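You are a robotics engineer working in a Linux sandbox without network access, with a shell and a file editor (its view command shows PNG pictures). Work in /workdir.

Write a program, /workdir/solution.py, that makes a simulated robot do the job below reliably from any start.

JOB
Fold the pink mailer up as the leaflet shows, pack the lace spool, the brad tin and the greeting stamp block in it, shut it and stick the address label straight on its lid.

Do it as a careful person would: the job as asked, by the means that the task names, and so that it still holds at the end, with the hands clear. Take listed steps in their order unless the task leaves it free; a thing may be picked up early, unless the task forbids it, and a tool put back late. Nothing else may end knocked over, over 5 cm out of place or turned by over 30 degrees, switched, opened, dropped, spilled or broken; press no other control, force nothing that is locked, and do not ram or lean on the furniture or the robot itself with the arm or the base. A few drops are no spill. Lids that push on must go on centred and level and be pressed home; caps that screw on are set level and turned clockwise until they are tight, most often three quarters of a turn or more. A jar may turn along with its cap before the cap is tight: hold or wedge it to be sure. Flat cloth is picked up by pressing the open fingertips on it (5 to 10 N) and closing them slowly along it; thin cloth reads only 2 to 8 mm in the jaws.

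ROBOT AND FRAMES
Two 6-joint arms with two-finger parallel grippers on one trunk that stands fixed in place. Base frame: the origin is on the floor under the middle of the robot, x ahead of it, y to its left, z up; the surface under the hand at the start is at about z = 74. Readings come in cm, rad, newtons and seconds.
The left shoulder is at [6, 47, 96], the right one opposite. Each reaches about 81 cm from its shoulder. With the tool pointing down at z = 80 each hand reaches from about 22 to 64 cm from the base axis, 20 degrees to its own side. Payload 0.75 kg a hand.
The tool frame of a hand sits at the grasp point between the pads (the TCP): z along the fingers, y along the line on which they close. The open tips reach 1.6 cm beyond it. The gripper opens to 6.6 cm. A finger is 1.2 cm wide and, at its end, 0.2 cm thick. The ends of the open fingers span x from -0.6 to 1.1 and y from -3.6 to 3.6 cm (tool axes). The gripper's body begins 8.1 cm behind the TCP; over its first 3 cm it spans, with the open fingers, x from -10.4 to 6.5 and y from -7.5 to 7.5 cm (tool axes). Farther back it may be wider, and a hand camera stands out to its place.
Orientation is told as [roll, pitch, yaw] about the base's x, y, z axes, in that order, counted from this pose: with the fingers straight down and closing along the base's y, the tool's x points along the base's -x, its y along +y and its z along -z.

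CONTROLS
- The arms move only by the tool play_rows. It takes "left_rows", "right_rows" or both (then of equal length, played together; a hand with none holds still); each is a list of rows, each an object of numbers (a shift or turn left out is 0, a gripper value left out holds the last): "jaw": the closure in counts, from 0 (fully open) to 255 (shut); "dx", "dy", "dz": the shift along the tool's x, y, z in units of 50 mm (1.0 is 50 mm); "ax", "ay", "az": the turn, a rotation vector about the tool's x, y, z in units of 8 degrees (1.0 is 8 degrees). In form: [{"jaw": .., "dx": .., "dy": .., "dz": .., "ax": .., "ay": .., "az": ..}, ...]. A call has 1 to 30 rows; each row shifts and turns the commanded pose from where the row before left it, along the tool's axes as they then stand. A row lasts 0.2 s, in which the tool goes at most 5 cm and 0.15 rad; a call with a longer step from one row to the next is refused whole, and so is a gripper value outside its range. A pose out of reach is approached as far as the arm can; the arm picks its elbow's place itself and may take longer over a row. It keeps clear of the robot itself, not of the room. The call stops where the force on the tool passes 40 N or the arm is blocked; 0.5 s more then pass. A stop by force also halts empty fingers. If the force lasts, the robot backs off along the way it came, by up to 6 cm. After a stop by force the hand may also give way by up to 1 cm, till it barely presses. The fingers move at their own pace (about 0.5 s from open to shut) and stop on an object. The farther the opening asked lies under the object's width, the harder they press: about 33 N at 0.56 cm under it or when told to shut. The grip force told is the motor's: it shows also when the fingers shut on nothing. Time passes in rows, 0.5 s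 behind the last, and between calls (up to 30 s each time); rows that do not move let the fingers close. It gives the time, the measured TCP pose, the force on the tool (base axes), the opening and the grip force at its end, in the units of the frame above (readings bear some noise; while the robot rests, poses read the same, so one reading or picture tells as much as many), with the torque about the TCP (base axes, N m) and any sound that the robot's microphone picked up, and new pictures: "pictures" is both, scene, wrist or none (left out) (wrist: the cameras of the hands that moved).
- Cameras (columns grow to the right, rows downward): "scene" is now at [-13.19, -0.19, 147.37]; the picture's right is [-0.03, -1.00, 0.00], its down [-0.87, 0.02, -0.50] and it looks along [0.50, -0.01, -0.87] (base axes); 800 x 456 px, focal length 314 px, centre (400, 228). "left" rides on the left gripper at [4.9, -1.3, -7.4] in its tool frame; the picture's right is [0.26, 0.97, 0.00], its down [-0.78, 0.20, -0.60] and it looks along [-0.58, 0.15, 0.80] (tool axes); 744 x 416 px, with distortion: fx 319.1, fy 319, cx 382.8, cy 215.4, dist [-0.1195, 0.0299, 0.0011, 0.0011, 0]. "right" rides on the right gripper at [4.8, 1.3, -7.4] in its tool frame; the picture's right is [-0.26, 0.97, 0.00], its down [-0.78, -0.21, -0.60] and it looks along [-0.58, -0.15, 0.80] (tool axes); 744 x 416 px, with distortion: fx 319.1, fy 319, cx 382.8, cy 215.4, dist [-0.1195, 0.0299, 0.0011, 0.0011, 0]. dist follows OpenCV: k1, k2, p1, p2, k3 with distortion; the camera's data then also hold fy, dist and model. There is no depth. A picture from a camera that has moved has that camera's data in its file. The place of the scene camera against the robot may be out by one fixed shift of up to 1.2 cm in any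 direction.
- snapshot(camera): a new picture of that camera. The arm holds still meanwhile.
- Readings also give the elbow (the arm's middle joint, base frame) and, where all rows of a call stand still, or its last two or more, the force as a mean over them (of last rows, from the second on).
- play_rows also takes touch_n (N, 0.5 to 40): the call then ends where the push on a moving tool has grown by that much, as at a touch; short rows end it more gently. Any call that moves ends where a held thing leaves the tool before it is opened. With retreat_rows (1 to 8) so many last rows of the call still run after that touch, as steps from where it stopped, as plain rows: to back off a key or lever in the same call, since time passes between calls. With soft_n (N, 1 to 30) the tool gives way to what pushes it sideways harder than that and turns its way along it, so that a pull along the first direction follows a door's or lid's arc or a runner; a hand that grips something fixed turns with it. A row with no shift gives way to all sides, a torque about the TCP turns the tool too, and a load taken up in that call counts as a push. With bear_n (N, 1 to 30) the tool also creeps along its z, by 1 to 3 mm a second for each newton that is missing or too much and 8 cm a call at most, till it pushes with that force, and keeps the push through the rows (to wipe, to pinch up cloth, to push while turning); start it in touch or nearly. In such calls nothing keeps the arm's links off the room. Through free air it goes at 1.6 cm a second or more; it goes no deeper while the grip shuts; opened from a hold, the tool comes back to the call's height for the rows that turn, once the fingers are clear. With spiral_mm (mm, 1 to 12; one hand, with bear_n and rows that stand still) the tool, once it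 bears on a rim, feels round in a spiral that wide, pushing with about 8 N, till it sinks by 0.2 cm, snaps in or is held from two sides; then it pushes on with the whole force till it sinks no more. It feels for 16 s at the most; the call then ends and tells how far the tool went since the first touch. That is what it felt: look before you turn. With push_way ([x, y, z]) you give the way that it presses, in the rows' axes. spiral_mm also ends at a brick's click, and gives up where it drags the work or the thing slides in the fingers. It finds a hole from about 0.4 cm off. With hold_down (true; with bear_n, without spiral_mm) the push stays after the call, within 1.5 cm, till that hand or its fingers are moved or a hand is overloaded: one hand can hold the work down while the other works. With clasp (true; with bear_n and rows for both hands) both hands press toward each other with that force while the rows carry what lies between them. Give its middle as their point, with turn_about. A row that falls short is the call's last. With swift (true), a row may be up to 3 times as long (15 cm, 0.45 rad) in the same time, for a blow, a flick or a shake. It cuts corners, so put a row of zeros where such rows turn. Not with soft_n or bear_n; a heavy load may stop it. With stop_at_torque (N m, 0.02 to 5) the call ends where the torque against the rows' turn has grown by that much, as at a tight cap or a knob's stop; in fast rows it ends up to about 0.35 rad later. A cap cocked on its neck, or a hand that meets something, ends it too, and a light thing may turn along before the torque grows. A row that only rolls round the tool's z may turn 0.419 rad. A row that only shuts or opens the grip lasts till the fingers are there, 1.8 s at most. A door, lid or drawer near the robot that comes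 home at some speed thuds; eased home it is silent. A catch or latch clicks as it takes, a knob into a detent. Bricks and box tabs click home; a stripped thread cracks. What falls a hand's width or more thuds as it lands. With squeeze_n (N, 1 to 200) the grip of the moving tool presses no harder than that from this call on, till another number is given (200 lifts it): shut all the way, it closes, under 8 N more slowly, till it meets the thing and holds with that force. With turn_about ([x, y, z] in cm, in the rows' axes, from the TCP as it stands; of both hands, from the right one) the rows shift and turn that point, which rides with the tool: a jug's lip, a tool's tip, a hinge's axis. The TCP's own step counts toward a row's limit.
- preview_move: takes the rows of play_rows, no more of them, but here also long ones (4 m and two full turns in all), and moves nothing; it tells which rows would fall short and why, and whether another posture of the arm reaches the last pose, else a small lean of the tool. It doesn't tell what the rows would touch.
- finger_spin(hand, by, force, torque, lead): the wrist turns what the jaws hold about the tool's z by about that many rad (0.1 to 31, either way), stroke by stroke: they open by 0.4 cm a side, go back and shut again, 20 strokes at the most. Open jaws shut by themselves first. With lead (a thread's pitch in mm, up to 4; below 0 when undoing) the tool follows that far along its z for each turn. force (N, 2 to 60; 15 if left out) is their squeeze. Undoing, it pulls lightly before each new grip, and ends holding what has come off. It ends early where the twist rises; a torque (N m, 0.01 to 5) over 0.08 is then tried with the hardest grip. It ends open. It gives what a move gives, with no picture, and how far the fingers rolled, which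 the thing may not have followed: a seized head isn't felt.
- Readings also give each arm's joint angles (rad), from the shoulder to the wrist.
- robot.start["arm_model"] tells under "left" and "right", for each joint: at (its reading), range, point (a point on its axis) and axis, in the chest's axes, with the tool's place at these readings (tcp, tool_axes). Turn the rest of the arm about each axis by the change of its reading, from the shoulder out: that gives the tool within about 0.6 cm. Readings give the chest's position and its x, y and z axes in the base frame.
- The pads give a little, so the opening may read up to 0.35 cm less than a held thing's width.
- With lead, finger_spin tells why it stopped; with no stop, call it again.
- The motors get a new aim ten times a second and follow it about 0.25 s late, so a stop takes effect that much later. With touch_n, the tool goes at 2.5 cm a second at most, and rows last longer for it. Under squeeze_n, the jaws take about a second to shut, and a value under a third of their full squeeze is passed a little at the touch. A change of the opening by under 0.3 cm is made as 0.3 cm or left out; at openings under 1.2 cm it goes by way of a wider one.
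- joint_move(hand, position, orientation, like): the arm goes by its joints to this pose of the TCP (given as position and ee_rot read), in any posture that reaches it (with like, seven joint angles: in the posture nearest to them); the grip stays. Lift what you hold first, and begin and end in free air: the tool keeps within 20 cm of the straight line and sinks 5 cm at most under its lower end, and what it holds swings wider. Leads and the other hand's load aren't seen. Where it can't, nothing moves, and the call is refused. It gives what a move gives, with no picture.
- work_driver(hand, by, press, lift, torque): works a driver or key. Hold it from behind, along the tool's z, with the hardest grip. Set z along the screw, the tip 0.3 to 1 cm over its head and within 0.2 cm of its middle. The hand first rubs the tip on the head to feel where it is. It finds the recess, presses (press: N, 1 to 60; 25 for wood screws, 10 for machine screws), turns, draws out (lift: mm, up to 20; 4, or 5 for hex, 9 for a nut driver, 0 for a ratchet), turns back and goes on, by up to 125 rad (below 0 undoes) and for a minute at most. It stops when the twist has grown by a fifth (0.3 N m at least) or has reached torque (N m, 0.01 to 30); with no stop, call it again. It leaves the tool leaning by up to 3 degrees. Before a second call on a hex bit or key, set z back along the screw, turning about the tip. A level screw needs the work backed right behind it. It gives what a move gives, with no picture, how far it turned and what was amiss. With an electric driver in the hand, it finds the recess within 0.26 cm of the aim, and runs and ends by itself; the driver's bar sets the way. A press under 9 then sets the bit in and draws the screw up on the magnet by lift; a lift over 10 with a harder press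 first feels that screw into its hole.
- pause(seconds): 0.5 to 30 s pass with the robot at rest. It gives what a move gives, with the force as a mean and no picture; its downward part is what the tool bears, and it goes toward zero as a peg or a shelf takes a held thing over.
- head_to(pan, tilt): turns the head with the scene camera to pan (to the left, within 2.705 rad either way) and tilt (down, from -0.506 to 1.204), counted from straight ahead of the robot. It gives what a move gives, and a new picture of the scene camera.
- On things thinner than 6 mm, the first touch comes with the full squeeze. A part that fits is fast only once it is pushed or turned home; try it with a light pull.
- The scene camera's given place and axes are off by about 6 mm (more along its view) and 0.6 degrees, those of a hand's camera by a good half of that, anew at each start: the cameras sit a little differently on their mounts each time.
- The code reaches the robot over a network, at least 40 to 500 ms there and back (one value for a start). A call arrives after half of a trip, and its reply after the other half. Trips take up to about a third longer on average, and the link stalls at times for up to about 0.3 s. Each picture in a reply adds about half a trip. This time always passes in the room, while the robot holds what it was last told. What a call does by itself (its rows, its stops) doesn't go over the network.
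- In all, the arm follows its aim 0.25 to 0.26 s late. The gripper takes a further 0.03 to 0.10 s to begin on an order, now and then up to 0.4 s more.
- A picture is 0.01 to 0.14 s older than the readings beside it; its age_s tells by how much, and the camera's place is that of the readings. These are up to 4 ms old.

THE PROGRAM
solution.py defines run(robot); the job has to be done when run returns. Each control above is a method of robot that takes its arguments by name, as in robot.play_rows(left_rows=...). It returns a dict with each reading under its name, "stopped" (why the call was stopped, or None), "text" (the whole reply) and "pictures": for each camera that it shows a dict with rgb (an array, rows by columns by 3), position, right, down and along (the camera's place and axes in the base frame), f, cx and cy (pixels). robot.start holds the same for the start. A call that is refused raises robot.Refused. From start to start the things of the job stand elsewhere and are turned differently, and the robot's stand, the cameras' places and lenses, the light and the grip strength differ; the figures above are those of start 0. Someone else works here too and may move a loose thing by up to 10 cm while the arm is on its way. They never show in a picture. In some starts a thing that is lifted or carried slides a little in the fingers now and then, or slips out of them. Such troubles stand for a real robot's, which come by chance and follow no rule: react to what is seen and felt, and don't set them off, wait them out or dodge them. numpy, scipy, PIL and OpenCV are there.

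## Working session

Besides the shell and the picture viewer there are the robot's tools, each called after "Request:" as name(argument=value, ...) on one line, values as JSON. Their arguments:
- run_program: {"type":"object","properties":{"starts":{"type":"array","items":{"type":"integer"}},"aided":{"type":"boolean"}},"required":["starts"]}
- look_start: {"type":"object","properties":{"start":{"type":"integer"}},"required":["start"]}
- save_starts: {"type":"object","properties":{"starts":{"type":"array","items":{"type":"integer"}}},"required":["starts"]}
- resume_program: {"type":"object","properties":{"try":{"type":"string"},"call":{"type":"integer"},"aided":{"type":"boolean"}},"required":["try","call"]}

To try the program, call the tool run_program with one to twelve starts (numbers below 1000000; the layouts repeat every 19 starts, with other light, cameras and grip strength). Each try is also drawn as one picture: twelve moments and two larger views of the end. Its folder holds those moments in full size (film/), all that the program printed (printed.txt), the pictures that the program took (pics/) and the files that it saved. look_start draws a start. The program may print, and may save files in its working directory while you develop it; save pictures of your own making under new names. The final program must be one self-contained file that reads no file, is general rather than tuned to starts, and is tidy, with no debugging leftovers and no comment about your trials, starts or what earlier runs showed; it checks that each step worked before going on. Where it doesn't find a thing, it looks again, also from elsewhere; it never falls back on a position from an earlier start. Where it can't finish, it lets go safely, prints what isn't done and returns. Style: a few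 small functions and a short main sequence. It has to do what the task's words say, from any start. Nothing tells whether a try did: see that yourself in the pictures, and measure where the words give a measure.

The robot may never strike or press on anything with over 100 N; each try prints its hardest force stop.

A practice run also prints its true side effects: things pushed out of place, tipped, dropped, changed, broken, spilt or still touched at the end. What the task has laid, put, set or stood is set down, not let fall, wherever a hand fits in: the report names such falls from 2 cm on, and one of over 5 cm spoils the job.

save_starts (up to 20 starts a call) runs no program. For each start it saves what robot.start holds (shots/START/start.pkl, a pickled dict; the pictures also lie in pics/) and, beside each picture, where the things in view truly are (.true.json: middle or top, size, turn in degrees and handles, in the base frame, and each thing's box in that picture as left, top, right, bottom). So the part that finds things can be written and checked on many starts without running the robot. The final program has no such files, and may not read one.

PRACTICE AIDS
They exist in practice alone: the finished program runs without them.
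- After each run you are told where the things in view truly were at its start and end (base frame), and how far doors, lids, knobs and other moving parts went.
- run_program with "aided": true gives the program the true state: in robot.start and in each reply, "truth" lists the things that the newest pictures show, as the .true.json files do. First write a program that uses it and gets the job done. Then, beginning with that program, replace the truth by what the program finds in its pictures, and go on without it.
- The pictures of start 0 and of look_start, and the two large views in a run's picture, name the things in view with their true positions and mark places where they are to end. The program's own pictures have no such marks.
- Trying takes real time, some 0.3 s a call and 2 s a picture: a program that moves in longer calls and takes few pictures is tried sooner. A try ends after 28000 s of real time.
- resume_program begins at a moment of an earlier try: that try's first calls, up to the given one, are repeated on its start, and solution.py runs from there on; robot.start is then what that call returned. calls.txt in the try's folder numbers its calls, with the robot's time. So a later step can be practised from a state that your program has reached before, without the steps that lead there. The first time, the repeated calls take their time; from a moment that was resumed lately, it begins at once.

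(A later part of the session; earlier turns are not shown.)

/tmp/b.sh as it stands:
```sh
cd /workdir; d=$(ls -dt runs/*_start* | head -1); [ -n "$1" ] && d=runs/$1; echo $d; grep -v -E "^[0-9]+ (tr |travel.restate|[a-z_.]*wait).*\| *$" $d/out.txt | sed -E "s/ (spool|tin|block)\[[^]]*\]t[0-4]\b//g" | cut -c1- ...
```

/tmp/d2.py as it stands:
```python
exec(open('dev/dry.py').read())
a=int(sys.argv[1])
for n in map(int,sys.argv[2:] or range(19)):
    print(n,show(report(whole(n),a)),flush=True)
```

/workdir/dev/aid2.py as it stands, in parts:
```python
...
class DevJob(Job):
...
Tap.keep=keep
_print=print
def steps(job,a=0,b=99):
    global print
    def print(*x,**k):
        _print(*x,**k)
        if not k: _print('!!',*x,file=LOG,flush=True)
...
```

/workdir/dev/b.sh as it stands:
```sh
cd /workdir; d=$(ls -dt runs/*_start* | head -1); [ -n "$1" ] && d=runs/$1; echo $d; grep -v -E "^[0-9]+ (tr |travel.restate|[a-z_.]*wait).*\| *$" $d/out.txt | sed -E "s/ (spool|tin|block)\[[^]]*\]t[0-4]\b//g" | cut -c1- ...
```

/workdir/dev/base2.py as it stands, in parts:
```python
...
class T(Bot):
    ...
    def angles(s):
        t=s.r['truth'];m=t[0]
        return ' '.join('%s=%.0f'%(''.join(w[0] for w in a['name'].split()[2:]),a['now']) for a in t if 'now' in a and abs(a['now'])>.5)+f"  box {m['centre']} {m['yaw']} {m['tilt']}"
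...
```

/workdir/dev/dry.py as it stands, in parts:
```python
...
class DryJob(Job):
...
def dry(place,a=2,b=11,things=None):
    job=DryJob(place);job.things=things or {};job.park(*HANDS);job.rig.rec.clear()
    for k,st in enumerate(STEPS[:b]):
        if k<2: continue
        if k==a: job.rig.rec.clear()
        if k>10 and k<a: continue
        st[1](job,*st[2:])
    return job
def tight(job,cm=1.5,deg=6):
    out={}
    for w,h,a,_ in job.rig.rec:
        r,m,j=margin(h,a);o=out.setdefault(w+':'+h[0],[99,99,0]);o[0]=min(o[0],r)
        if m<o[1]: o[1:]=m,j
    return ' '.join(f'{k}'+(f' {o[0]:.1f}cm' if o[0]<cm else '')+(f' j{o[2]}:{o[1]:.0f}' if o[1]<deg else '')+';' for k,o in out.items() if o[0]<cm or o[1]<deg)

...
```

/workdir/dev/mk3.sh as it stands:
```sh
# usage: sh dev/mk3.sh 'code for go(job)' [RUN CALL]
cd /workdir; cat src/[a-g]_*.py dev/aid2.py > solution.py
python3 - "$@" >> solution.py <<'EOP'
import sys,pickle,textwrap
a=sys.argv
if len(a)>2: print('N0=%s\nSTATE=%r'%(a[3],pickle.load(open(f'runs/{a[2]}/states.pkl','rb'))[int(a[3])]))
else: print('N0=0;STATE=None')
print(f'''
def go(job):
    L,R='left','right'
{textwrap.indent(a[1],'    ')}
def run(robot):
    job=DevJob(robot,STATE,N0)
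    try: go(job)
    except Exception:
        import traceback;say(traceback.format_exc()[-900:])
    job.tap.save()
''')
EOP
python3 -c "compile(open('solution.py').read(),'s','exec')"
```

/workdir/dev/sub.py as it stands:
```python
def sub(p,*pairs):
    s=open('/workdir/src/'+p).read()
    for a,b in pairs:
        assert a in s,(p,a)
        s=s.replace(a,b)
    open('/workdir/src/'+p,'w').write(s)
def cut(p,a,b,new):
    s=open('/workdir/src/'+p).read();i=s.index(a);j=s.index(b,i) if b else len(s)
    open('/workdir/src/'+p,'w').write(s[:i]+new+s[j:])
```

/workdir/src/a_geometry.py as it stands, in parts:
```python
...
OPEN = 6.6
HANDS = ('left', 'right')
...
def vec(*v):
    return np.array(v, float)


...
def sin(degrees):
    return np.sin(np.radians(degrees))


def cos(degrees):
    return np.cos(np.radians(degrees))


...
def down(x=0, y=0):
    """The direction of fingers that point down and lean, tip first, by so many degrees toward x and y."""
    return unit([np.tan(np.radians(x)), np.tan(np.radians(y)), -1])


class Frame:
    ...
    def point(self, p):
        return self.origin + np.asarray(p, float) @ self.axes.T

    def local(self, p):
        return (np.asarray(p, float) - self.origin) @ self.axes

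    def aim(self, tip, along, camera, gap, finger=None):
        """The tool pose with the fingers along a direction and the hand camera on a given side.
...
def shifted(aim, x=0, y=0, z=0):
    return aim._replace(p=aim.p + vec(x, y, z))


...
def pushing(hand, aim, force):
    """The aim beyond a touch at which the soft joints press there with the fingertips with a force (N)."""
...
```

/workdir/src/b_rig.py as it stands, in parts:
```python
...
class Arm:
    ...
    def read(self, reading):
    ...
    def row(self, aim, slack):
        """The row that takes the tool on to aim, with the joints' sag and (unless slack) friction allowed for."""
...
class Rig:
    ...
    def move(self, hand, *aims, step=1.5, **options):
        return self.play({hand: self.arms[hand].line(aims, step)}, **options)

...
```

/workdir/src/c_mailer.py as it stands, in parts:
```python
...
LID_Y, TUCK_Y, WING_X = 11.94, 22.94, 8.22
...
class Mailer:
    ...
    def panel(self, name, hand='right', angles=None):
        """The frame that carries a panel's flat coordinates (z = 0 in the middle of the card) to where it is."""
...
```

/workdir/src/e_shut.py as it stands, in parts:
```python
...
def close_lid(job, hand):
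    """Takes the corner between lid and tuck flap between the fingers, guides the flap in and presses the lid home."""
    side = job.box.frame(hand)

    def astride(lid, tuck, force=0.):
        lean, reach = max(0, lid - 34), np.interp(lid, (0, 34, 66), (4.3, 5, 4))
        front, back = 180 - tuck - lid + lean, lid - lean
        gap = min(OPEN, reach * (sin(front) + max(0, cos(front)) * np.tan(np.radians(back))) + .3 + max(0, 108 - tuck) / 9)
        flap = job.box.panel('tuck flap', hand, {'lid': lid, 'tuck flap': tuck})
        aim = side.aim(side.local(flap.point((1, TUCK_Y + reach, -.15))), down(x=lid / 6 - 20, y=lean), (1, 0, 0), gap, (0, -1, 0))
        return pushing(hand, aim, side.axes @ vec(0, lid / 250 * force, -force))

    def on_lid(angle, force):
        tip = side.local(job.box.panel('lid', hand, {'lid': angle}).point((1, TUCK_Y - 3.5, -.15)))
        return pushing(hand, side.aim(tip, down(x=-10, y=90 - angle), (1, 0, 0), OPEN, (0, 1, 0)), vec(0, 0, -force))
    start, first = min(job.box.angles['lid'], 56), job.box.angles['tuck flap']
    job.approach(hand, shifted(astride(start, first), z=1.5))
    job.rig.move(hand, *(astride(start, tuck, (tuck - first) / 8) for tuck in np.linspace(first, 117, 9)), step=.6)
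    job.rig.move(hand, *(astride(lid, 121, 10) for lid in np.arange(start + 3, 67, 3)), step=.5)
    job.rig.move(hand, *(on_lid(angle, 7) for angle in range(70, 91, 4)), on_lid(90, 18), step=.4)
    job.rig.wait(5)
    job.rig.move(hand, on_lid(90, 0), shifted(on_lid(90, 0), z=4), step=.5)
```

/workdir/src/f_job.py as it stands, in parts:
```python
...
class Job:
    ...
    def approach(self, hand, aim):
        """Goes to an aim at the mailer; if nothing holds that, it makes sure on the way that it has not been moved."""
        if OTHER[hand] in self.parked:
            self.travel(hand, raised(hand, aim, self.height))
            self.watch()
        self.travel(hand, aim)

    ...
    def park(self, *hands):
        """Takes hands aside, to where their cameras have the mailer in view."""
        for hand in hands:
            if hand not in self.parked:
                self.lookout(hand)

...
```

View /workdir/v/a.png

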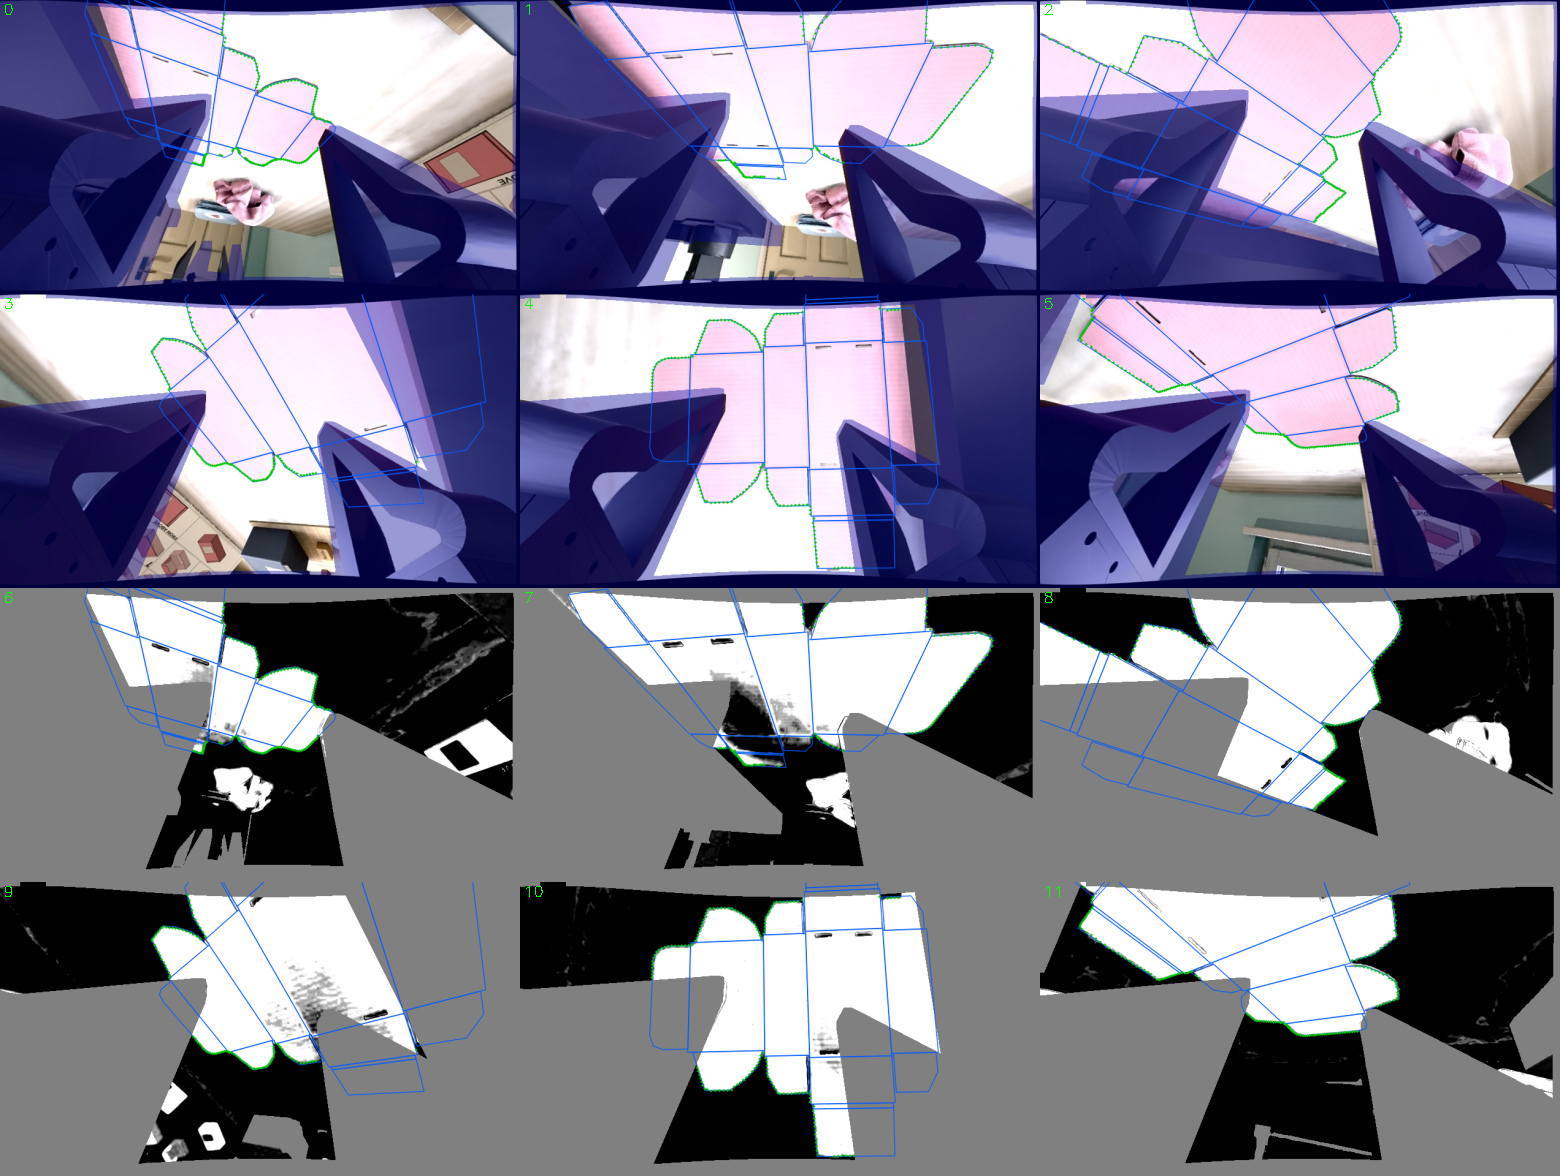

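```bash
cd /workdir; cp src/e_shut.py /tmp/e_shut_old.py; cat > /tmp/e.py <<'E'
exec(open('dev/sub.py').read())
cut('e_shut.py','    def astride(lid, tuck, force=0.):','    def on_lid','''    def astride(lid, tuck, force=0., reach=4.4):
        front, back = 149 - tuck, 31
        gap = min(OPEN, reach * (sin(front) + max(0, cos(front)) * np.tan(np.radians(back))) + .3 + max(0, 108 - tuck) / 15)
        flap = job.box.panel('tuck flap', hand, {'lid': lid, 'tuck flap': tuck})
        tip = side.local(flap.point((1, TUCK_Y + reach, -.15)))
        return pushing(hand, side.aim(tip, down(x=lid / 5 - 24, y=lid - back), (1, 0, 0), gap, (0, -1, 0)), vec(0, 0, -force))

''')
cut('e_shut.py',"    start, first = min(job.box.angles['lid'], 56)","    job.rig.move(hand, *(on_lid(angle, 7)",'''    start, first = np.clip(job.box.angles['lid'], 14, 50), job.box.angles['tuck flap']
    job.approach(hand, shifted(astride(start, first), z=2.5))
    job.rig.move(hand, *(astride(start, tuck, (tuck - first) / 10) for tuck in np.linspace(first, 119, 9)), step=.6)
    job.rig.move(hand, *(astride(lid, 120, 2) for lid in np.arange(start, 67, 3)), step=.5)
''')
sub('../dev/aid2.py',("_print=print\n",'''def fine(job,n=5):
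    """splits moves into short calls, for the log"""
    play=job.rig.play
    def p(paths,**k):
        if k.get('free') or len(paths)>1: return play(paths,**k)
        (h,P),=paths.items();return all([play({h:P[i:i+n]},**k) for i in range(0,len(P),n)])
    job.rig.play=p
_print=print
'''))
E
python3 /tmp/e.py; sed -n '/^def close_lid/,$p' src/e_shut.py; python3 /tmp/d2.py 17 3; grep "== 17" runs/08[34]*/out.txt | sed -E 's/runs.08._start([0-9]*).*call/\1:/' | tr '\n' ' '; sh dev/mk3.sh 'fine(job);shut_lid(job);job.rig.wait(20);job.look()' 084_start34 437
```

```text
def close_lid(job, hand):
    """Takes the corner between lid and tuck flap between the fingers, guides the flap in and presses the lid home."""
    side = job.box.frame(hand)

    def astride(lid, tuck, force=0., reach=4.4):
        front, back = 149 - tuck, 31
        gap = min(OPEN, reach * (sin(front) + max(0, cos(front)) * np.tan(np.radians(back))) + .3 + max(0, 108 - tuck) / 15)
        flap = job.box.panel('tuck flap', hand, {'lid': lid, 'tuck flap': tuck})
        tip = side.local(flap.point((1, TUCK_Y + reach, -.15)))
        return pushing(hand, side.aim(tip, down(x=lid / 5 - 24, y=lid - back), (1, 0, 0), gap, (0, -1, 0)), vec(0, 0, -force))

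    def on_lid(angle, force):
        tip = side.local(job.box.panel('lid', hand, {'lid': angle}).point((1, TUCK_Y - 3.5, -.15)))
        return pushing(hand, side.aim(tip, down(x=-10, y=90 - angle), (1, 0, 0), OPEN, (0, 1, 0)), vec(0, 0, -force))
    start, first = np.clip(job.box.angles['lid'], 14, 50), job.box.angles['tuck flap']
    job.approach(hand, shifted(astride(start, first), z=2.5))
    job.rig.move(hand, *(astride(start, tuck, (tuck - first) / 10) for tuck in np.linspace(first, 119, 9)), step=.6)
    job.rig.move(hand, *(astride(lid, 120, 2) for lid in np.arange(start, 67, 3)), step=.5)
    job.rig.move(hand, *(on_lid(angle, 7) for angle in range(70, 91, 4)), on_lid(90, 18), step=.4)
    job.rig.wait(5)
    job.rig.move(hand, on_lid(90, 0), shifted(on_lid(90, 0), z=4), step=.5)
3 17r close_lid* tf=1.1
22: 387 23: 415 37: 464 25: 385 26: 406 27: 394 29: 408 30: 381 32: 398 33: 401 34: 437 35: 394 36: 406 47: 379 
```

Request:
resume_program(try="084_start34", call=437, aided=true)

```text
start 34: the program ran to its end; ended at 1013 s after 35 calls; force stops 3, the hardest at 52 N; side effects: none; picture: runs/085_start34/film.png
truly, at the start (base frame, cm): pink mailer middle [31.2, -8.0, 74.1], turned -115.0 degrees; lace spool middle [33.9, 35.7, 75.3], turned 78.0 degrees; pink mailer inside top [31.6, -8.2, 74.3], turned -115.0 degrees; brad tin middle [32.0, 26.5, 75.3], turned -102.0 degrees; greeting stamp block middle [37.8, 30.1, 75.3], turned -102.0 degrees; address label middle [44.5, 28.7, 82.0], turned -102.0 degrees; label feeder middle [48.5, 27.9, 78.2], turned -102.0 degrees; brown project board middle [42.5, 29.1, 74.2], turned -102.0 degrees; brick chimney middle [45.5, 41.5, 75.7], turned -82.0 degrees; pink mailer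 left front ear middle [28.1, 6.1, 74.1], turned to -0.0 degrees (shut 90.0, open 0.0); pink mailer left outer wall middle [36.4, 3.4, 74.1], turned to -0.0 degrees (shut 90.0, open 0.0); pink mailer front wall middle [23.2, -4.3, 74.1], turned to 0.0 degrees (shut 90.0, open 0.0); pink mailer left wall top middle [37.9, 6.5, 74.1], turned to 0.0 degrees (shut 90.0, open 0.0); little street lamp middle [52.0, 43.0, 77.8], turned 90.0 degrees; pink mailer left inner wall middle [39.3, 9.7, 74.1], turned to 0.0 degrees (shut 90.0, open 0.0); little shop counter middle [46.0, 49.5, 75.7], turned -85.0 degrees
truly, at the end (base frame, cm): pink mailer middle [45.5, -0.1, 74.1], turned -90.0 degrees; pink mailer inside top [45.9, -0.1, 74.3], turned -90.0 degrees; greeting stamp block middle [46.1, -0.2, 75.1], turned -88.0 degrees; address label middle [44.5, 28.7, 82.0], turned -102.0 degrees; pink mailer left lid wing middle [45.3, 7.6, 81.9], turned to 102.9 degrees (shut 90.0, open 0.0); label feeder middle [48.5, 27.9, 78.2], turned -102.0 degrees; pink mailer left wall top middle [45.5, 8.9, 80.5], turned to 81.3 degrees (shut 90.0, open 0.0); pink mailer right lid wing middle [45.2, -7.8, 81.9], turned to 102.8 degrees (shut 90.0, open 0.0); pink mailer right wall top middle [45.5, -9.1, 80.5], turned to 81.8 degrees (shut 90.0, open 0.0); brown project board middle [42.5, 29.1, 74.2], turned -102.0 degrees; pink mailer left outer wall middle [45.5, 9.2, 77.3], turned to 89.6 degrees (shut 90.0, open 0.0); pink mailer left inner wall middle [45.5, 8.5, 77.5], turned to 98.0 degrees (shut 90.0, open 0.0); pink mailer right outer wall middle [45.5, -9.5, 77.3], turned to 89.6 degrees (shut 90.0, open 0.0); pink mailer tuck flap middle [39.4, -0.1, 86.6], turned to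 43.4 degrees (shut 90.0, open 0.0); pink mailer right inner wall middle [45.5, -8.8, 77.4], turned to 97.5 degrees (shut 90.0, open 0.0); pink mailer lid middle [46.6, -0.1, 83.7], turned to 52.4 degrees (shut 90.0, open 0.0)
truly, parts that move: pink mailer left front ear turns from 90 (shut) to 0 (open) degrees: -0 at the start, -66.3 to 152.2 on the way, 89.5 at the end; pink mailer left outer wall turns from 90 (shut) to 0 (open) degrees: -0 at the start, -0 to 90.4 on the way, 89.6 at the end; pink mailer front wall turns from 90 (shut) to 0 (open) degrees: 0 at the start, 0 to 157.3 on the way, 90.8 at the end; pink mailer left wall top turns from 90 (shut) to 0 (open) degrees: 0 at the start, -0.1 to 98 on the way, 81.3 at the end; pink mailer left inner wall turns from 90 (shut) to 0 (open) degrees: 0 at the start, -0.1 to 109.1 on the way, 98 at the end; pink mailer left back ear turns from 90 (shut) to 0 (open) degrees: 0 at the start, 0 to 153.5 on the way, 89.5 at the end; pink mailer left lid wing turns from 90 (shut) to 0 (open) degrees: 0 at the start, 0 to 172 on the way, 102.9 at the end; pink mailer right back ear turns from 90 (shut) to 0 (open) degrees: 0 at the start, -0.1 to 160.7 on the way, 89.5 at the end
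```

```bash
cd /workdir; sh /tmp/b.sh | sed -E 's/ [a-z_.<>]*close_lid[a-z_.<>]*//; s/stopped in row.*held thing.*/LEFT/'
```

```text
runs/085_start34
  439 look lr a0.85 [-0.1 0.3 0.7] lwt=90/81 rwt=90/82 rlw=116/103
440 travel.p r [1.2 1.5 22.5] e[-0.2 -0.1 0.4] F[4 -6 -1] w6.6 | lfe=90 low=90 fw=90 lwt=81 liw=98 lbe=90 llw=103 rbe=90 rlw=103 rwt=82 bw=90 riw=98 row=90 rfe=90 tf=53 box[38.7 -0.4 -89 0] 
  441 look l a0.85 [-0.1 0.4 1.5] lwt=90/81 rwt=90/82 rlw=115/103
442 travel.p r [0.8 2 20.9] e[-0.2 0 0.6] F[0 0 1] w6.6 |  
443 r [0.9 2 18.7] e[-0.1 0 0.9] F[-6 7 5] w6.6 | l=3 
444 r [0.9 2.1 18.6] e[-0.1 0.3 2.6] F[-2 4 16] w6.5 |  
445 r [1 3.3 18.5] e[-0.1 1.5 4.2] F[-2 7 33] w6.5 | l=-4 
446 r [0.9 3.6 18.4] e[-0.3 1.6 5.9] F[0 1 4] w6.0 |  stopped in row 4 (right hand): the force on the tool passed its limit at 40 N (t
447 r [0.9 3.6 18.3] e[0 0.6 2.1] F[0 4 17] w5.0/9 | l=-2 
448 r [0.9 3.6 18.3] e[0 1.3 4.3] F[7 -4 26] w4.9/8 |  
449 r [0.9 3.3 18.1] e[-0.1 1.8 5.3] F[0 6 27] w4.9/8 | tf=56 
450 r [0.9 2.7 17.9] e[-0.1 2.1 5.6] F[2 -2 0] w4.7 | l=3 tf=52 LEFT
451 l [21.7 0.6 18.8] e[-0.1 0.1 -0.1] F[1 -1 1] w6.6 r [0.9 3 17.8] e[-0.1 2.3 5.5] F[1 5 30] w4.6 |  
452 r [0.8 2.4 17.4] e[-0.2 2.5 5.8] F[3 2 32] w4.6 | l=6 
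453 r [0.7 -0.9 12.5] e[-0.4 -0.1 1.7] F[-3 1 5] w4.7 | l=84 tf=21 box[40 -0.2 -89 36] spool[43.3 3.4 75.4 -159]t36 tin[43.4 -3.9 75.4 149]t36 block[39.8 -0.3 78 -87]t36 
454 r [0.8 -1.6 10.8] e[-0.3 -0.2 1] F[-3 1 3] w4.7 | l=75 tf=12 box[42.3 -0.3 -89 11] spool[45.8 3.6 74.8 -164]t11 tin[46 -4.1 74.6 153]t11 block[43.4 -0.3 75.2 -87]t11 
455 r [1 -2.1 9.2] e[-0.2 -0.2 0.3] F[-2 0 4] w4.7 | l=71 box[43.6 -0.5 -90 0] 
456 r [1.1 -2.2 8.2] e[0 0 0.3] F[0 -1 4] w4.7 | l=75 tf=15 
457 r [1.1 -2.2 7.9] e[0 0 0.2] F[-1 0 2] w4.7 |  
458 r [1.3 -3.5 7.9] e[0 0.3 0.6] F[-1 0 -2] w6.6 | tf=31 
459 r [1.3 -4.9 7.1] e[-0.1 0 0.3] F[5 -3 1] w6.6 | l=79 tf=35 
460 r [1.4 -5.2 6.8] e[-0.1 0 0.4] F[5 -3 1] w6.6 | l=83 
461 r [1.3 -5.4 6.3] e[-0.1 0 0.4] F[5 -4 2] w6.6 | l=86 tf=37 
462 r [1.7 -6 5.2] e[0 -0.4 0.2] F[-1 -1 2] w6.6 | tf=50 
463 r [2.1 -6.1 4.4] e[0 -0.2 0.2] F[1 -2 3] w6.6 | tf=53 box[44.1 -0.6 -89 0] 
465 r [0.9 -5.3 6.5] e[-0.3 0 0.3] F[-2 1 -1] w6.6 | l=76 box[45.3 -0.2 -90 0] 
466 r [1 -5.2 8.9] e[0 0 0.3] F[-1 0 -2] w6.6 | l=67 tf=51 
467 r [1 -5 10.9] e[0 0.1 0.3] F[-2 0 -3] w6.6 | l=60 tf=46 
468 travel.p r [1.1 -5.2 22.4] e[0.1 0 0.4] F[-1 1 -3] w6.6 | l=52 tf=43 
470 travel.p r [22.1 -0.7 18.9] e[0.2 0 -0.1] F[0 1 3] w6.6 |  
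  472 look lr a0.90 [-0.2 0.3 0.2] l=54/52 tf=43/43 lwt=90/81 rwt=90/82 rlw=117/103
Traceback (most recent call last):
  File "solution.py", line 1685, in run
    try: go(job)
         ~~^^^^^
  File "solution.py", line 1682, in go
    fine(job);shut_lid(job);job.rig.wait(20);job.look()
              ~~~~~~~~^^^^^
  File "solution.py", line 1530, in shut_lid
    check(job, 'right', 'lid', 85)
    ~~~~~^^^^^^^^^^^^^^^^^^^^^^^^^
  File "solution.py", line 1380, in check
    require(job.look()[name] > least, f'the {name} springs back too far')
    ~~~~~~~^^^^^^^^^^^^^^^^^^^^^^^^^^^^^^^^^^^^^^^^^^^^^^^^^^^^^^^^^^^^^^
  File "solution.py", line 27, in require
    raise Failed(trouble)
<run_path>.Failed: the lid springs back too far
```

```bash
cd /workdir; cat > /tmp/e.py <<'E'
exec(open('dev/sub.py').read())
cut('e_shut.py','    def astride(lid, tuck, force=0.','    def on_lid','''    def astride(lid, tuck, force=0., reach=4.4):
        lean = max(lid, 14) - 31
        front, back = 180 - tuck - lid + lean, lid - lean
        gap = min(OPEN, reach * (sin(front) + max(0, cos(front)) * np.tan(np.radians(back))) + .3 + max(0, 108 - tuck) / 12)
        flap = job.box.panel('tuck flap', hand, {'lid': lid, 'tuck flap': tuck})
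        tip = side.local(flap.point((1, TUCK_Y + reach, -.15)))
        return pushing(hand, side.aim(tip, down(x=lid / 4 - 27, y=lean), (1, 0, 0), gap, (0, -1, 0)), vec(0, 0, -force))

''')
cut('e_shut.py',"    start, first = np.clip(","    job.rig.move(hand, *(on_lid(angle, 7)",'''    start, first = min(job.box.angles['lid'], 50), job.box.angles['tuck flap']
    job.approach(hand, shifted(astride(start, first), z=1.5))
    job.rig.move(hand, *(astride(*state) for state in np.linspace((start, first, 0), (max(start, 14), 119, 6), 9)), step=.6)
    job.rig.move(hand, *(astride(lid, 120, 2) for lid in np.arange(max(start, 14), 67, 3)), step=.5)
''')
E
python3 /tmp/e.py; python3 /tmp/d2.py 17 3; cat > /tmp/q2.py <<'E'
exec(open('dev/dry.py').read())
for pl in ((38.5,0,-90),(40.3,2,-83),(40.3,2,-97),(36.7,-2,-90)):
    job=DryJob(pl);job.height=22;job.box.angles.update({'back wall':90,'tuck flap':53});job.park(*HANDS);job.rig.rec.clear()
    try: close_lid(job,'right')
    except Failed as e: print(e)
    print(pl,tight(job,3,15))
E
python3 /tmp/q2.py; sh dev/mk3.sh 'fine(job);shut_lid(job);job.rig.wait(20);job.look()' 084_start34 437
```

```text
3 17r close_lid* tf=1.0,reach=1.1
(38.5, 0, -90) close_lid:r 1.0cm;
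(40.3, 2, -83) close_lid:r -3.3cm j1:4;
(40.3, 2, -97) close_lid:r 0.2cm j1:12;
(36.7, -2, -90) 
```

```bash
cd /workdir; cat > /tmp/e.py <<'E'
exec(open('dev/sub.py').read())
sub('e_shut.py',("lean = max(lid, 14) - 31","lean = max(lid, 22) - 31"),("down(x=lid / 4 - 27, y=lean)","down(x=lid / 3.5 - 30, y=lean)"),("(max(start, 14), 119, 6)","(max(start, 17), 119, 6)"),("np.arange(max(start, 14), 67, 3)","np.arange(max(start, 18), 67, 3)"))
E
python3 /tmp/e.py; python3 /tmp/d2.py 17 3; sed -i 's/(40.3,2,-97)/(39.8,1,-87)/' /tmp/q2.py; python3 /tmp/q2.py; sh dev/mk3.sh 'fine(job);shut_lid(job);job.rig.wait(20);job.look()' 084_start34 437
```

```text
3 17r close_lid* tf=0.9
(38.5, 0, -90) 
(40.3, 2, -83) close_lid:r -0.7cm j1:10;
(39.8, 1, -87) close_lid:r 1.3cm;
(36.7, -2, -90) 
```

Request:
resume_program(try="084_start34", call=437, aided=true)

```text
start 34: the program ran to its end; ended at 1031 s after 32 calls; force stops 2, the hardest at 52 N; side effects: none; picture: runs/086_start34/film.png
truly, at the start (base frame, cm): pink mailer middle [31.2, -8.0, 74.1], turned -115.0 degrees; lace spool middle [33.9, 35.7, 75.3], turned 78.0 degrees; pink mailer inside top [31.6, -8.2, 74.3], turned -115.0 degrees; brad tin middle [32.0, 26.5, 75.3], turned -102.0 degrees; greeting stamp block middle [37.8, 30.1, 75.3], turned -102.0 degrees; address label middle [44.5, 28.7, 82.0], turned -102.0 degrees; label feeder middle [48.5, 27.9, 78.2], turned -102.0 degrees; brown project board middle [42.5, 29.1, 74.2], turned -102.0 degrees; brick chimney middle [45.5, 41.5, 75.7], turned -82.0 degrees; pink mailer left front ear middle [28.1, 6.1, 74.1], turned to -0.0 degrees (shut 90.0, open 0.0); pink mailer left outer wall middle [36.4, 3.4, 74.1], turned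 to -0.0 degrees (shut 90.0, open 0.0); pink mailer front wall middle [23.2, -4.3, 74.1], turned to 0.0 degrees (shut 90.0, open 0.0); pink mailer left wall top middle [37.9, 6.5, 74.1], turned to 0.0 degrees (shut 90.0, open 0.0); little street lamp middle [52.0, 43.0, 77.8], turned 90.0 degrees; pink mailer left inner wall middle [39.3, 9.7, 74.1], turned to 0.0 degrees (shut 90.0, open 0.0); little shop counter middle [46.0, 49.5, 75.7], turned -85.0 degrees
truly, at the end (base frame, cm): address label middle [44.5, 28.7, 82.0], turned -102.0 degrees; pink mailer left wall top middle [36.9, 8.6, 80.5], turned to 81.3 degrees (shut 90.0, open 0.0); pink mailer right wall top middle [37.2, -9.4, 80.5], turned to 81.8 degrees (shut 90.0, open 0.0); label feeder middle [48.5, 27.9, 78.2], turned -102.0 degrees; pink mailer left outer wall middle [36.9, 8.9, 77.3], turned to 89.6 degrees (shut 90.0, open 0.0); pink mailer right outer wall middle [37.2, -9.8, 77.3], turned to 89.6 degrees (shut 90.0, open 0.0); brown project board middle [42.5, 29.1, 74.2], turned -102.0 degrees; pink mailer left inner wall middle [36.9, 8.2, 77.5], turned to 98.0 degrees (shut 90.0, open 0.0); pink mailer right inner wall middle [37.1, -9.1, 77.4], turned to 97.5 degrees (shut 90.0, open 0.0); pink mailer left lid wing middle [37.0, 7.3, 78.0], turned to 102.9 degrees (shut 90.0, open 0.0); pink mailer right lid wing middle [37.2, -8.1, 77.9], turned to 102.8 degrees (shut 90.0, open 0.0); pink t-shirt middle [45.8, -40.4, 77.3], its own corners (two of the hem, then the upper outer ends) [[43.4, -43.3, 74.1], [44.4, -37.4, 74.1], [42.8, -31.5, 74.1], [50.4, -45.0, 74.1]], the middle of its top edge [47.2, -37.7, 80.0], 19% lying open; pink mailer lid middle [37.1, -0.4, 80.2], turned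 to 91.3 degrees (shut 90.0, open 0.0); brick chimney middle [45.5, 41.5, 75.7], turned -82.0 degrees; pink mailer back wall middle [42.6, -0.3, 77.3], turned to 91.1 degrees (shut 90.0, open 0.0); pink mailer tuck flap middle [31.6, -0.5, 77.2], turned to 88.3 degrees (shut 90.0, open 0.0)
truly, parts that move: pink mailer left front ear turns from 90 (shut) to 0 (open) degrees: -0 at the start, -66.3 to 152.2 on the way, 89.5 at the end; pink mailer left outer wall turns from 90 (shut) to 0 (open) degrees: -0 at the start, -0 to 90.4 on the way, 89.6 at the end; pink mailer front wall turns from 90 (shut) to 0 (open) degrees: 0 at the start, 0 to 157.3 on the way, 89.3 at the end; pink mailer left wall top turns from 90 (shut) to 0 (open) degrees: 0 at the start, -0.1 to 98 on the way, 81.3 at the end; pink mailer left inner wall turns from 90 (shut) to 0 (open) degrees: 0 at the start, -0.1 to 109.1 on the way, 98 at the end; pink mailer left back ear turns from 90 (shut) to 0 (open) degrees: 0 at the start, 0 to 153.5 on the way, 89.5 at the end; pink mailer left lid wing turns from 90 (shut) to 0 (open) degrees: 0 at the start, 0 to 172 on the way, 102.9 at the end; pink mailer right back ear turns from 90 (shut) to 0 (open) degrees: 0 at the start, -0.1 to 160.7 on the way, 89.5 at the end
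```

```bash
cd /workdir; cat > /tmp/f.sh <<'E'
sh /tmp/b.sh $1 | sed -E 's/ [a-z_.<>]*close_lid[a-z_.<>]*//; s/stopped in row.*held thing.*/LEFT/; s/ l \[2[0-9][^w]*w6.[56]//; s/ (lwt|rwt|liw|riw|lfe|rfe|lbe|rbe|low|row)=[0-9/]*//g' | grep -v "^  File\|^    \|^Trace"
E
sh /tmp/f.sh
```

```text
runs/086_start34
  439 look lr a0.85 [-0.1 0.3 0.7] rlw=116/103
440 travel.p r [0.8 5.4 22.5] e[-0.2 0 0.4] F[6 -7 -2] w6.6 | fw=90 llw=103 rlw=103 bw=90 tf=53 box[38.7 -0.4 -89 0] 
  441 look l a0.80 [0 0.4 1.7] rlw=114/103
442 travel.p r [0.9 5.3 20.9] e[-0.1 0 0] F[-1 3 1] w6.6 |  
443 r [1 4.5 18.9] e[0 0 0.2] F[-4 6 1] w6.6 | l=3 tf=67 
444 r [1 3 17] e[-0.1 -0.1 0.6] F[-6 7 2] w6.6 | l=8 tf=85 
445 r [1 1.7 15.2] e[-0.2 -0.1 1] F[-4 5 2] w5.3 | l=14 tf=104 
446 r [0.9 0.9 13.3] e[-0.4 -0.4 0.7] F[2 -4 10] w4.8/10 | l=23 tf=115 box[39 -0.2 -89 0] 
447 r [0.7 0.5 13.2] e[-0.4 -0.1 0.9] F[-5 4 3] w4.7 | l=28 tf=111 
448 r [0.7 -0.4 12.3] e[-0.4 -0.2 0.8] F[-6 4 2] w4.7 | l=36 
449 r [0.8 -1.1 11.5] e[-0.3 -0.2 0.7] F[-5 4 2] w4.8 | l=43 
450 r [0.8 -1.6 10.5] e[-0.3 -0.2 0.6] F[-2 1 0] w4.8 | l=50 
451 r [0.7 -2.2 9.1] e[-0.4 -0.4 0.1] F[2 -1 4] w4.8 | l=62 tf=106 box[39.4 -0.1 -89 0] 
452 r [0.8 -2.4 8.1] e[-0.3 -0.3 0.2] F[-1 0 3] w4.7 | l=68 
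453 r [0.8 -2.5 7.9] e[-0.3 -0.2 0.4] F[-2 -1 6] w4.7 |  
454 r [1.2 -3.3 8.1] e[-0.1 0.3 0.8] F[-1 2 -2] w6.5 | fw=88 l=62 box[38 -0.3 -89 0] 
455 r [1.3 -4.6 7.5] e[-0.2 0.2 0.6] F[2 -2 4] w6.6 | l=70 tf=102 box[37.1 -0.4 -89 0] 
456 r [1.3 -5 6.9] e[-0.2 0.2 0.4] F[0 -1 5] w6.6 | l=81 tf=97 
457 r [1.3 -5.1 6.3] e[-0.1 0.2 0.3] F[3 -2 2] w6.6 | l=90 tf=89 
458 r [1.3 -5.1 6.6] e[-0.3 0.4 1.2] F[2 -2 15] w6.5 |  
459 r [1.3 -5.1 6.5] e[-0.8 0.7 2.4] F[-1 1 24] w6.5 | fw=89 
461 r [1.2 -5.1 6.7] e[0 0.2 0.5] F[0 -1 -2] w6.6 |  
462 r [1 -5.1 8.7] e[0 0 0.2] F[-1 0 -3] w6.6 |  
463 r [1.1 -5.2 10.7] e[0.1 0 0.1] F[-1 0 -4] w6.6 |  
464 travel.p r [22 -1.1 19] e[0.2 -0.3 0] F[0 1 3] w6.6 |  
  466 look lr a0.96 [-0.1 0.2 0.3] bw=89/91 l=87/91 tf=81/88 rlw=116/103
  469 look lr a0.94 [-0.2 0.2 0.2] bw=89/91 llw=90/103 rlw=90/103
```

```bash
cd /workdir && wc -l src/*.py && cat src/e_shut.py && cat dev/mk3.sh
```

```text
  225 src/a_geometry.py
  174 src/b_rig.py
   90 src/c_mailer.py
  180 src/d_sight.py
   53 src/d_things.py
  263 src/e_fold.py
   81 src/e_pack.py
   67 src/e_shut.py
   81 src/e_tag.py
  118 src/f_job.py
  244 src/g_steps.py
    9 src/h_run.py
 1585 total


# ---------------------------------------------------------------- shutting

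def twist_tuck(job, hand):
    """Pinches the tuck flap from the side and twists it over."""
    def at(angle, gap=0, u=5.6):
        return job.box.panel('tuck flap', hand, {'tuck flap': angle}).aim((u, TUCK_Y + 3, 0), (-1, 0, 0), (0, 1, 0), gap)
    first = job.box.angles['tuck flap']
    job.travel(hand, at(first, 4, 13))
    job.rig.move(hand, at(first, 4))
    job.rig.grip(hand, 0)
    job.rig.move(hand, *map(at, np.linspace(first, 110, 12)))
    job.rig.wait(3)
    job.rig.move(hand, *map(at, range(100, 54, -15)))
    let_go(job, hand, 3, rise=9)


def pinch_wing(job, hand):
    """Rolls a wing of the upright lid over with the front finger and pinches it flat; it springs back to just over square."""
    side, lid, name = job.box.frame(hand), job.box.panel('lid', hand), hand + ' lid wing'
    first = job.box.angles[name]

    def at(angle, push=0., out=0.):
        flap = job.box.panel(name, hand, {name: angle})
        tip = flap.point((WING_X + 4.1, 16.6, -.2 - out))
        gap = np.clip(lid.local(tip)[2] + max(0, 120 - angle) / 10, 0, OPEN)
        toward = flap.axes[:, 2] - lid.axes[:, 2] * min(0, cos(angle))
        return pushing(hand, side.aim(side.local(tip), down(x=-58), (1, 0, 0), gap, finger=(0, -1, 0)), push * toward)
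    job.travel(hand, at(first, out=1.8))
    job.rig.move(hand, *(at(angle, 5) for angle in np.linspace(first + 10, 165, 16)), step=.6)
    job.rig.move(hand, at(180)._replace(gap=0))
    job.rig.wait(10)
    job.rig.move(hand, *map(at, range(165, 89, -15)), at(90, out=1.5))


def hold_front(job, hand):
    """Takes the box by its front wall and presses it on the table."""
    def at(gap):
        return job.box.frame(hand).aim((3.9, -HALF_DEPTH, 4.5), down(x=-40), (1, 0, 0), gap)
    job.approach(hand, at(3))
    job.rig.grip(hand, 0)
    job.rig.move(hand, pushing(hand, at(0), vec(0, 0, -12)), step=.3)


def close_lid(job, hand):
    """Takes the corner between lid and tuck flap between the fingers, guides the flap in and presses the lid home."""
    side = job.box.frame(hand)

    def astride(lid, tuck, force=0., reach=4.4):
        lean = max(lid, 22) - 31
        front, back = 180 - tuck - lid + lean, lid - lean
        gap = min(OPEN, reach * (sin(front) + max(0, cos(front)) * np.tan(np.radians(back))) + .3 + max(0, 108 - tuck) / 12)
        flap = job.box.panel('tuck flap', hand, {'lid': lid, 'tuck flap': tuck})
        tip = side.local(flap.point((1, TUCK_Y + reach, -.15)))
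        return pushing(hand, side.aim(tip, down(x=lid / 3.5 - 30, y=lean), (1, 0, 0), gap, (0, -1, 0)), vec(0, 0, -force))

    def on_lid(angle, force):
        tip = side.local(job.box.panel('lid', hand, {'lid': angle}).point((1, TUCK_Y - 3.5, -.15)))
        return pushing(hand, side.aim(tip, down(x=-10, y=90 - angle), (1, 0, 0), OPEN, (0, 1, 0)), vec(0, 0, -force))
    start, first = min(job.box.angles['lid'], 50), job.box.angles['tuck flap']
    job.approach(hand, shifted(astride(start, first), z=1.5))
    job.rig.move(hand, *(astride(*state) for state in np.linspace((start, first, 0), (max(start, 17), 119, 6), 9)), step=.6)
    job.rig.move(hand, *(astride(lid, 120, 2) for lid in np.arange(max(start, 18), 67, 3)), step=.5)
    job.rig.move(hand, *(on_lid(angle, 7) for angle in range(70, 91, 4)), on_lid(90, 18), step=.4)
    job.rig.wait(5)
    job.rig.move(hand, on_lid(90, 0), shifted(on_lid(90, 0), z=4), step=.5)
# usage: sh dev/mk3.sh 'code for go(job)' [RUN CALL]
cd /workdir; cat src/[a-g]_*.py dev/aid2.py > solution.py
python3 - "$@" >> solution.py <<'EOP'
import sys,pickle,textwrap
a=sys.argv
if len(a)>2: print('N0=%s\nSTATE=%r'%(a[3],pickle.load(open(f'runs/{a[2]}/states.pkl','rb'))[int(a[3])]))
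else: print('N0=0;STATE=None')
print(f'''
def go(job):
    L,R='left','right'
{textwrap.indent(a[1],'    ')}
def run(robot):
    job=DevJob(robot,STATE,N0)
    try: go(job)
    except Exception:
        import traceback;say(traceback.format_exc()[-900:])
    job.tap.save()
''')
EOP
python3 -c "compile(open('solution.py').read(),'s','exec')"
```

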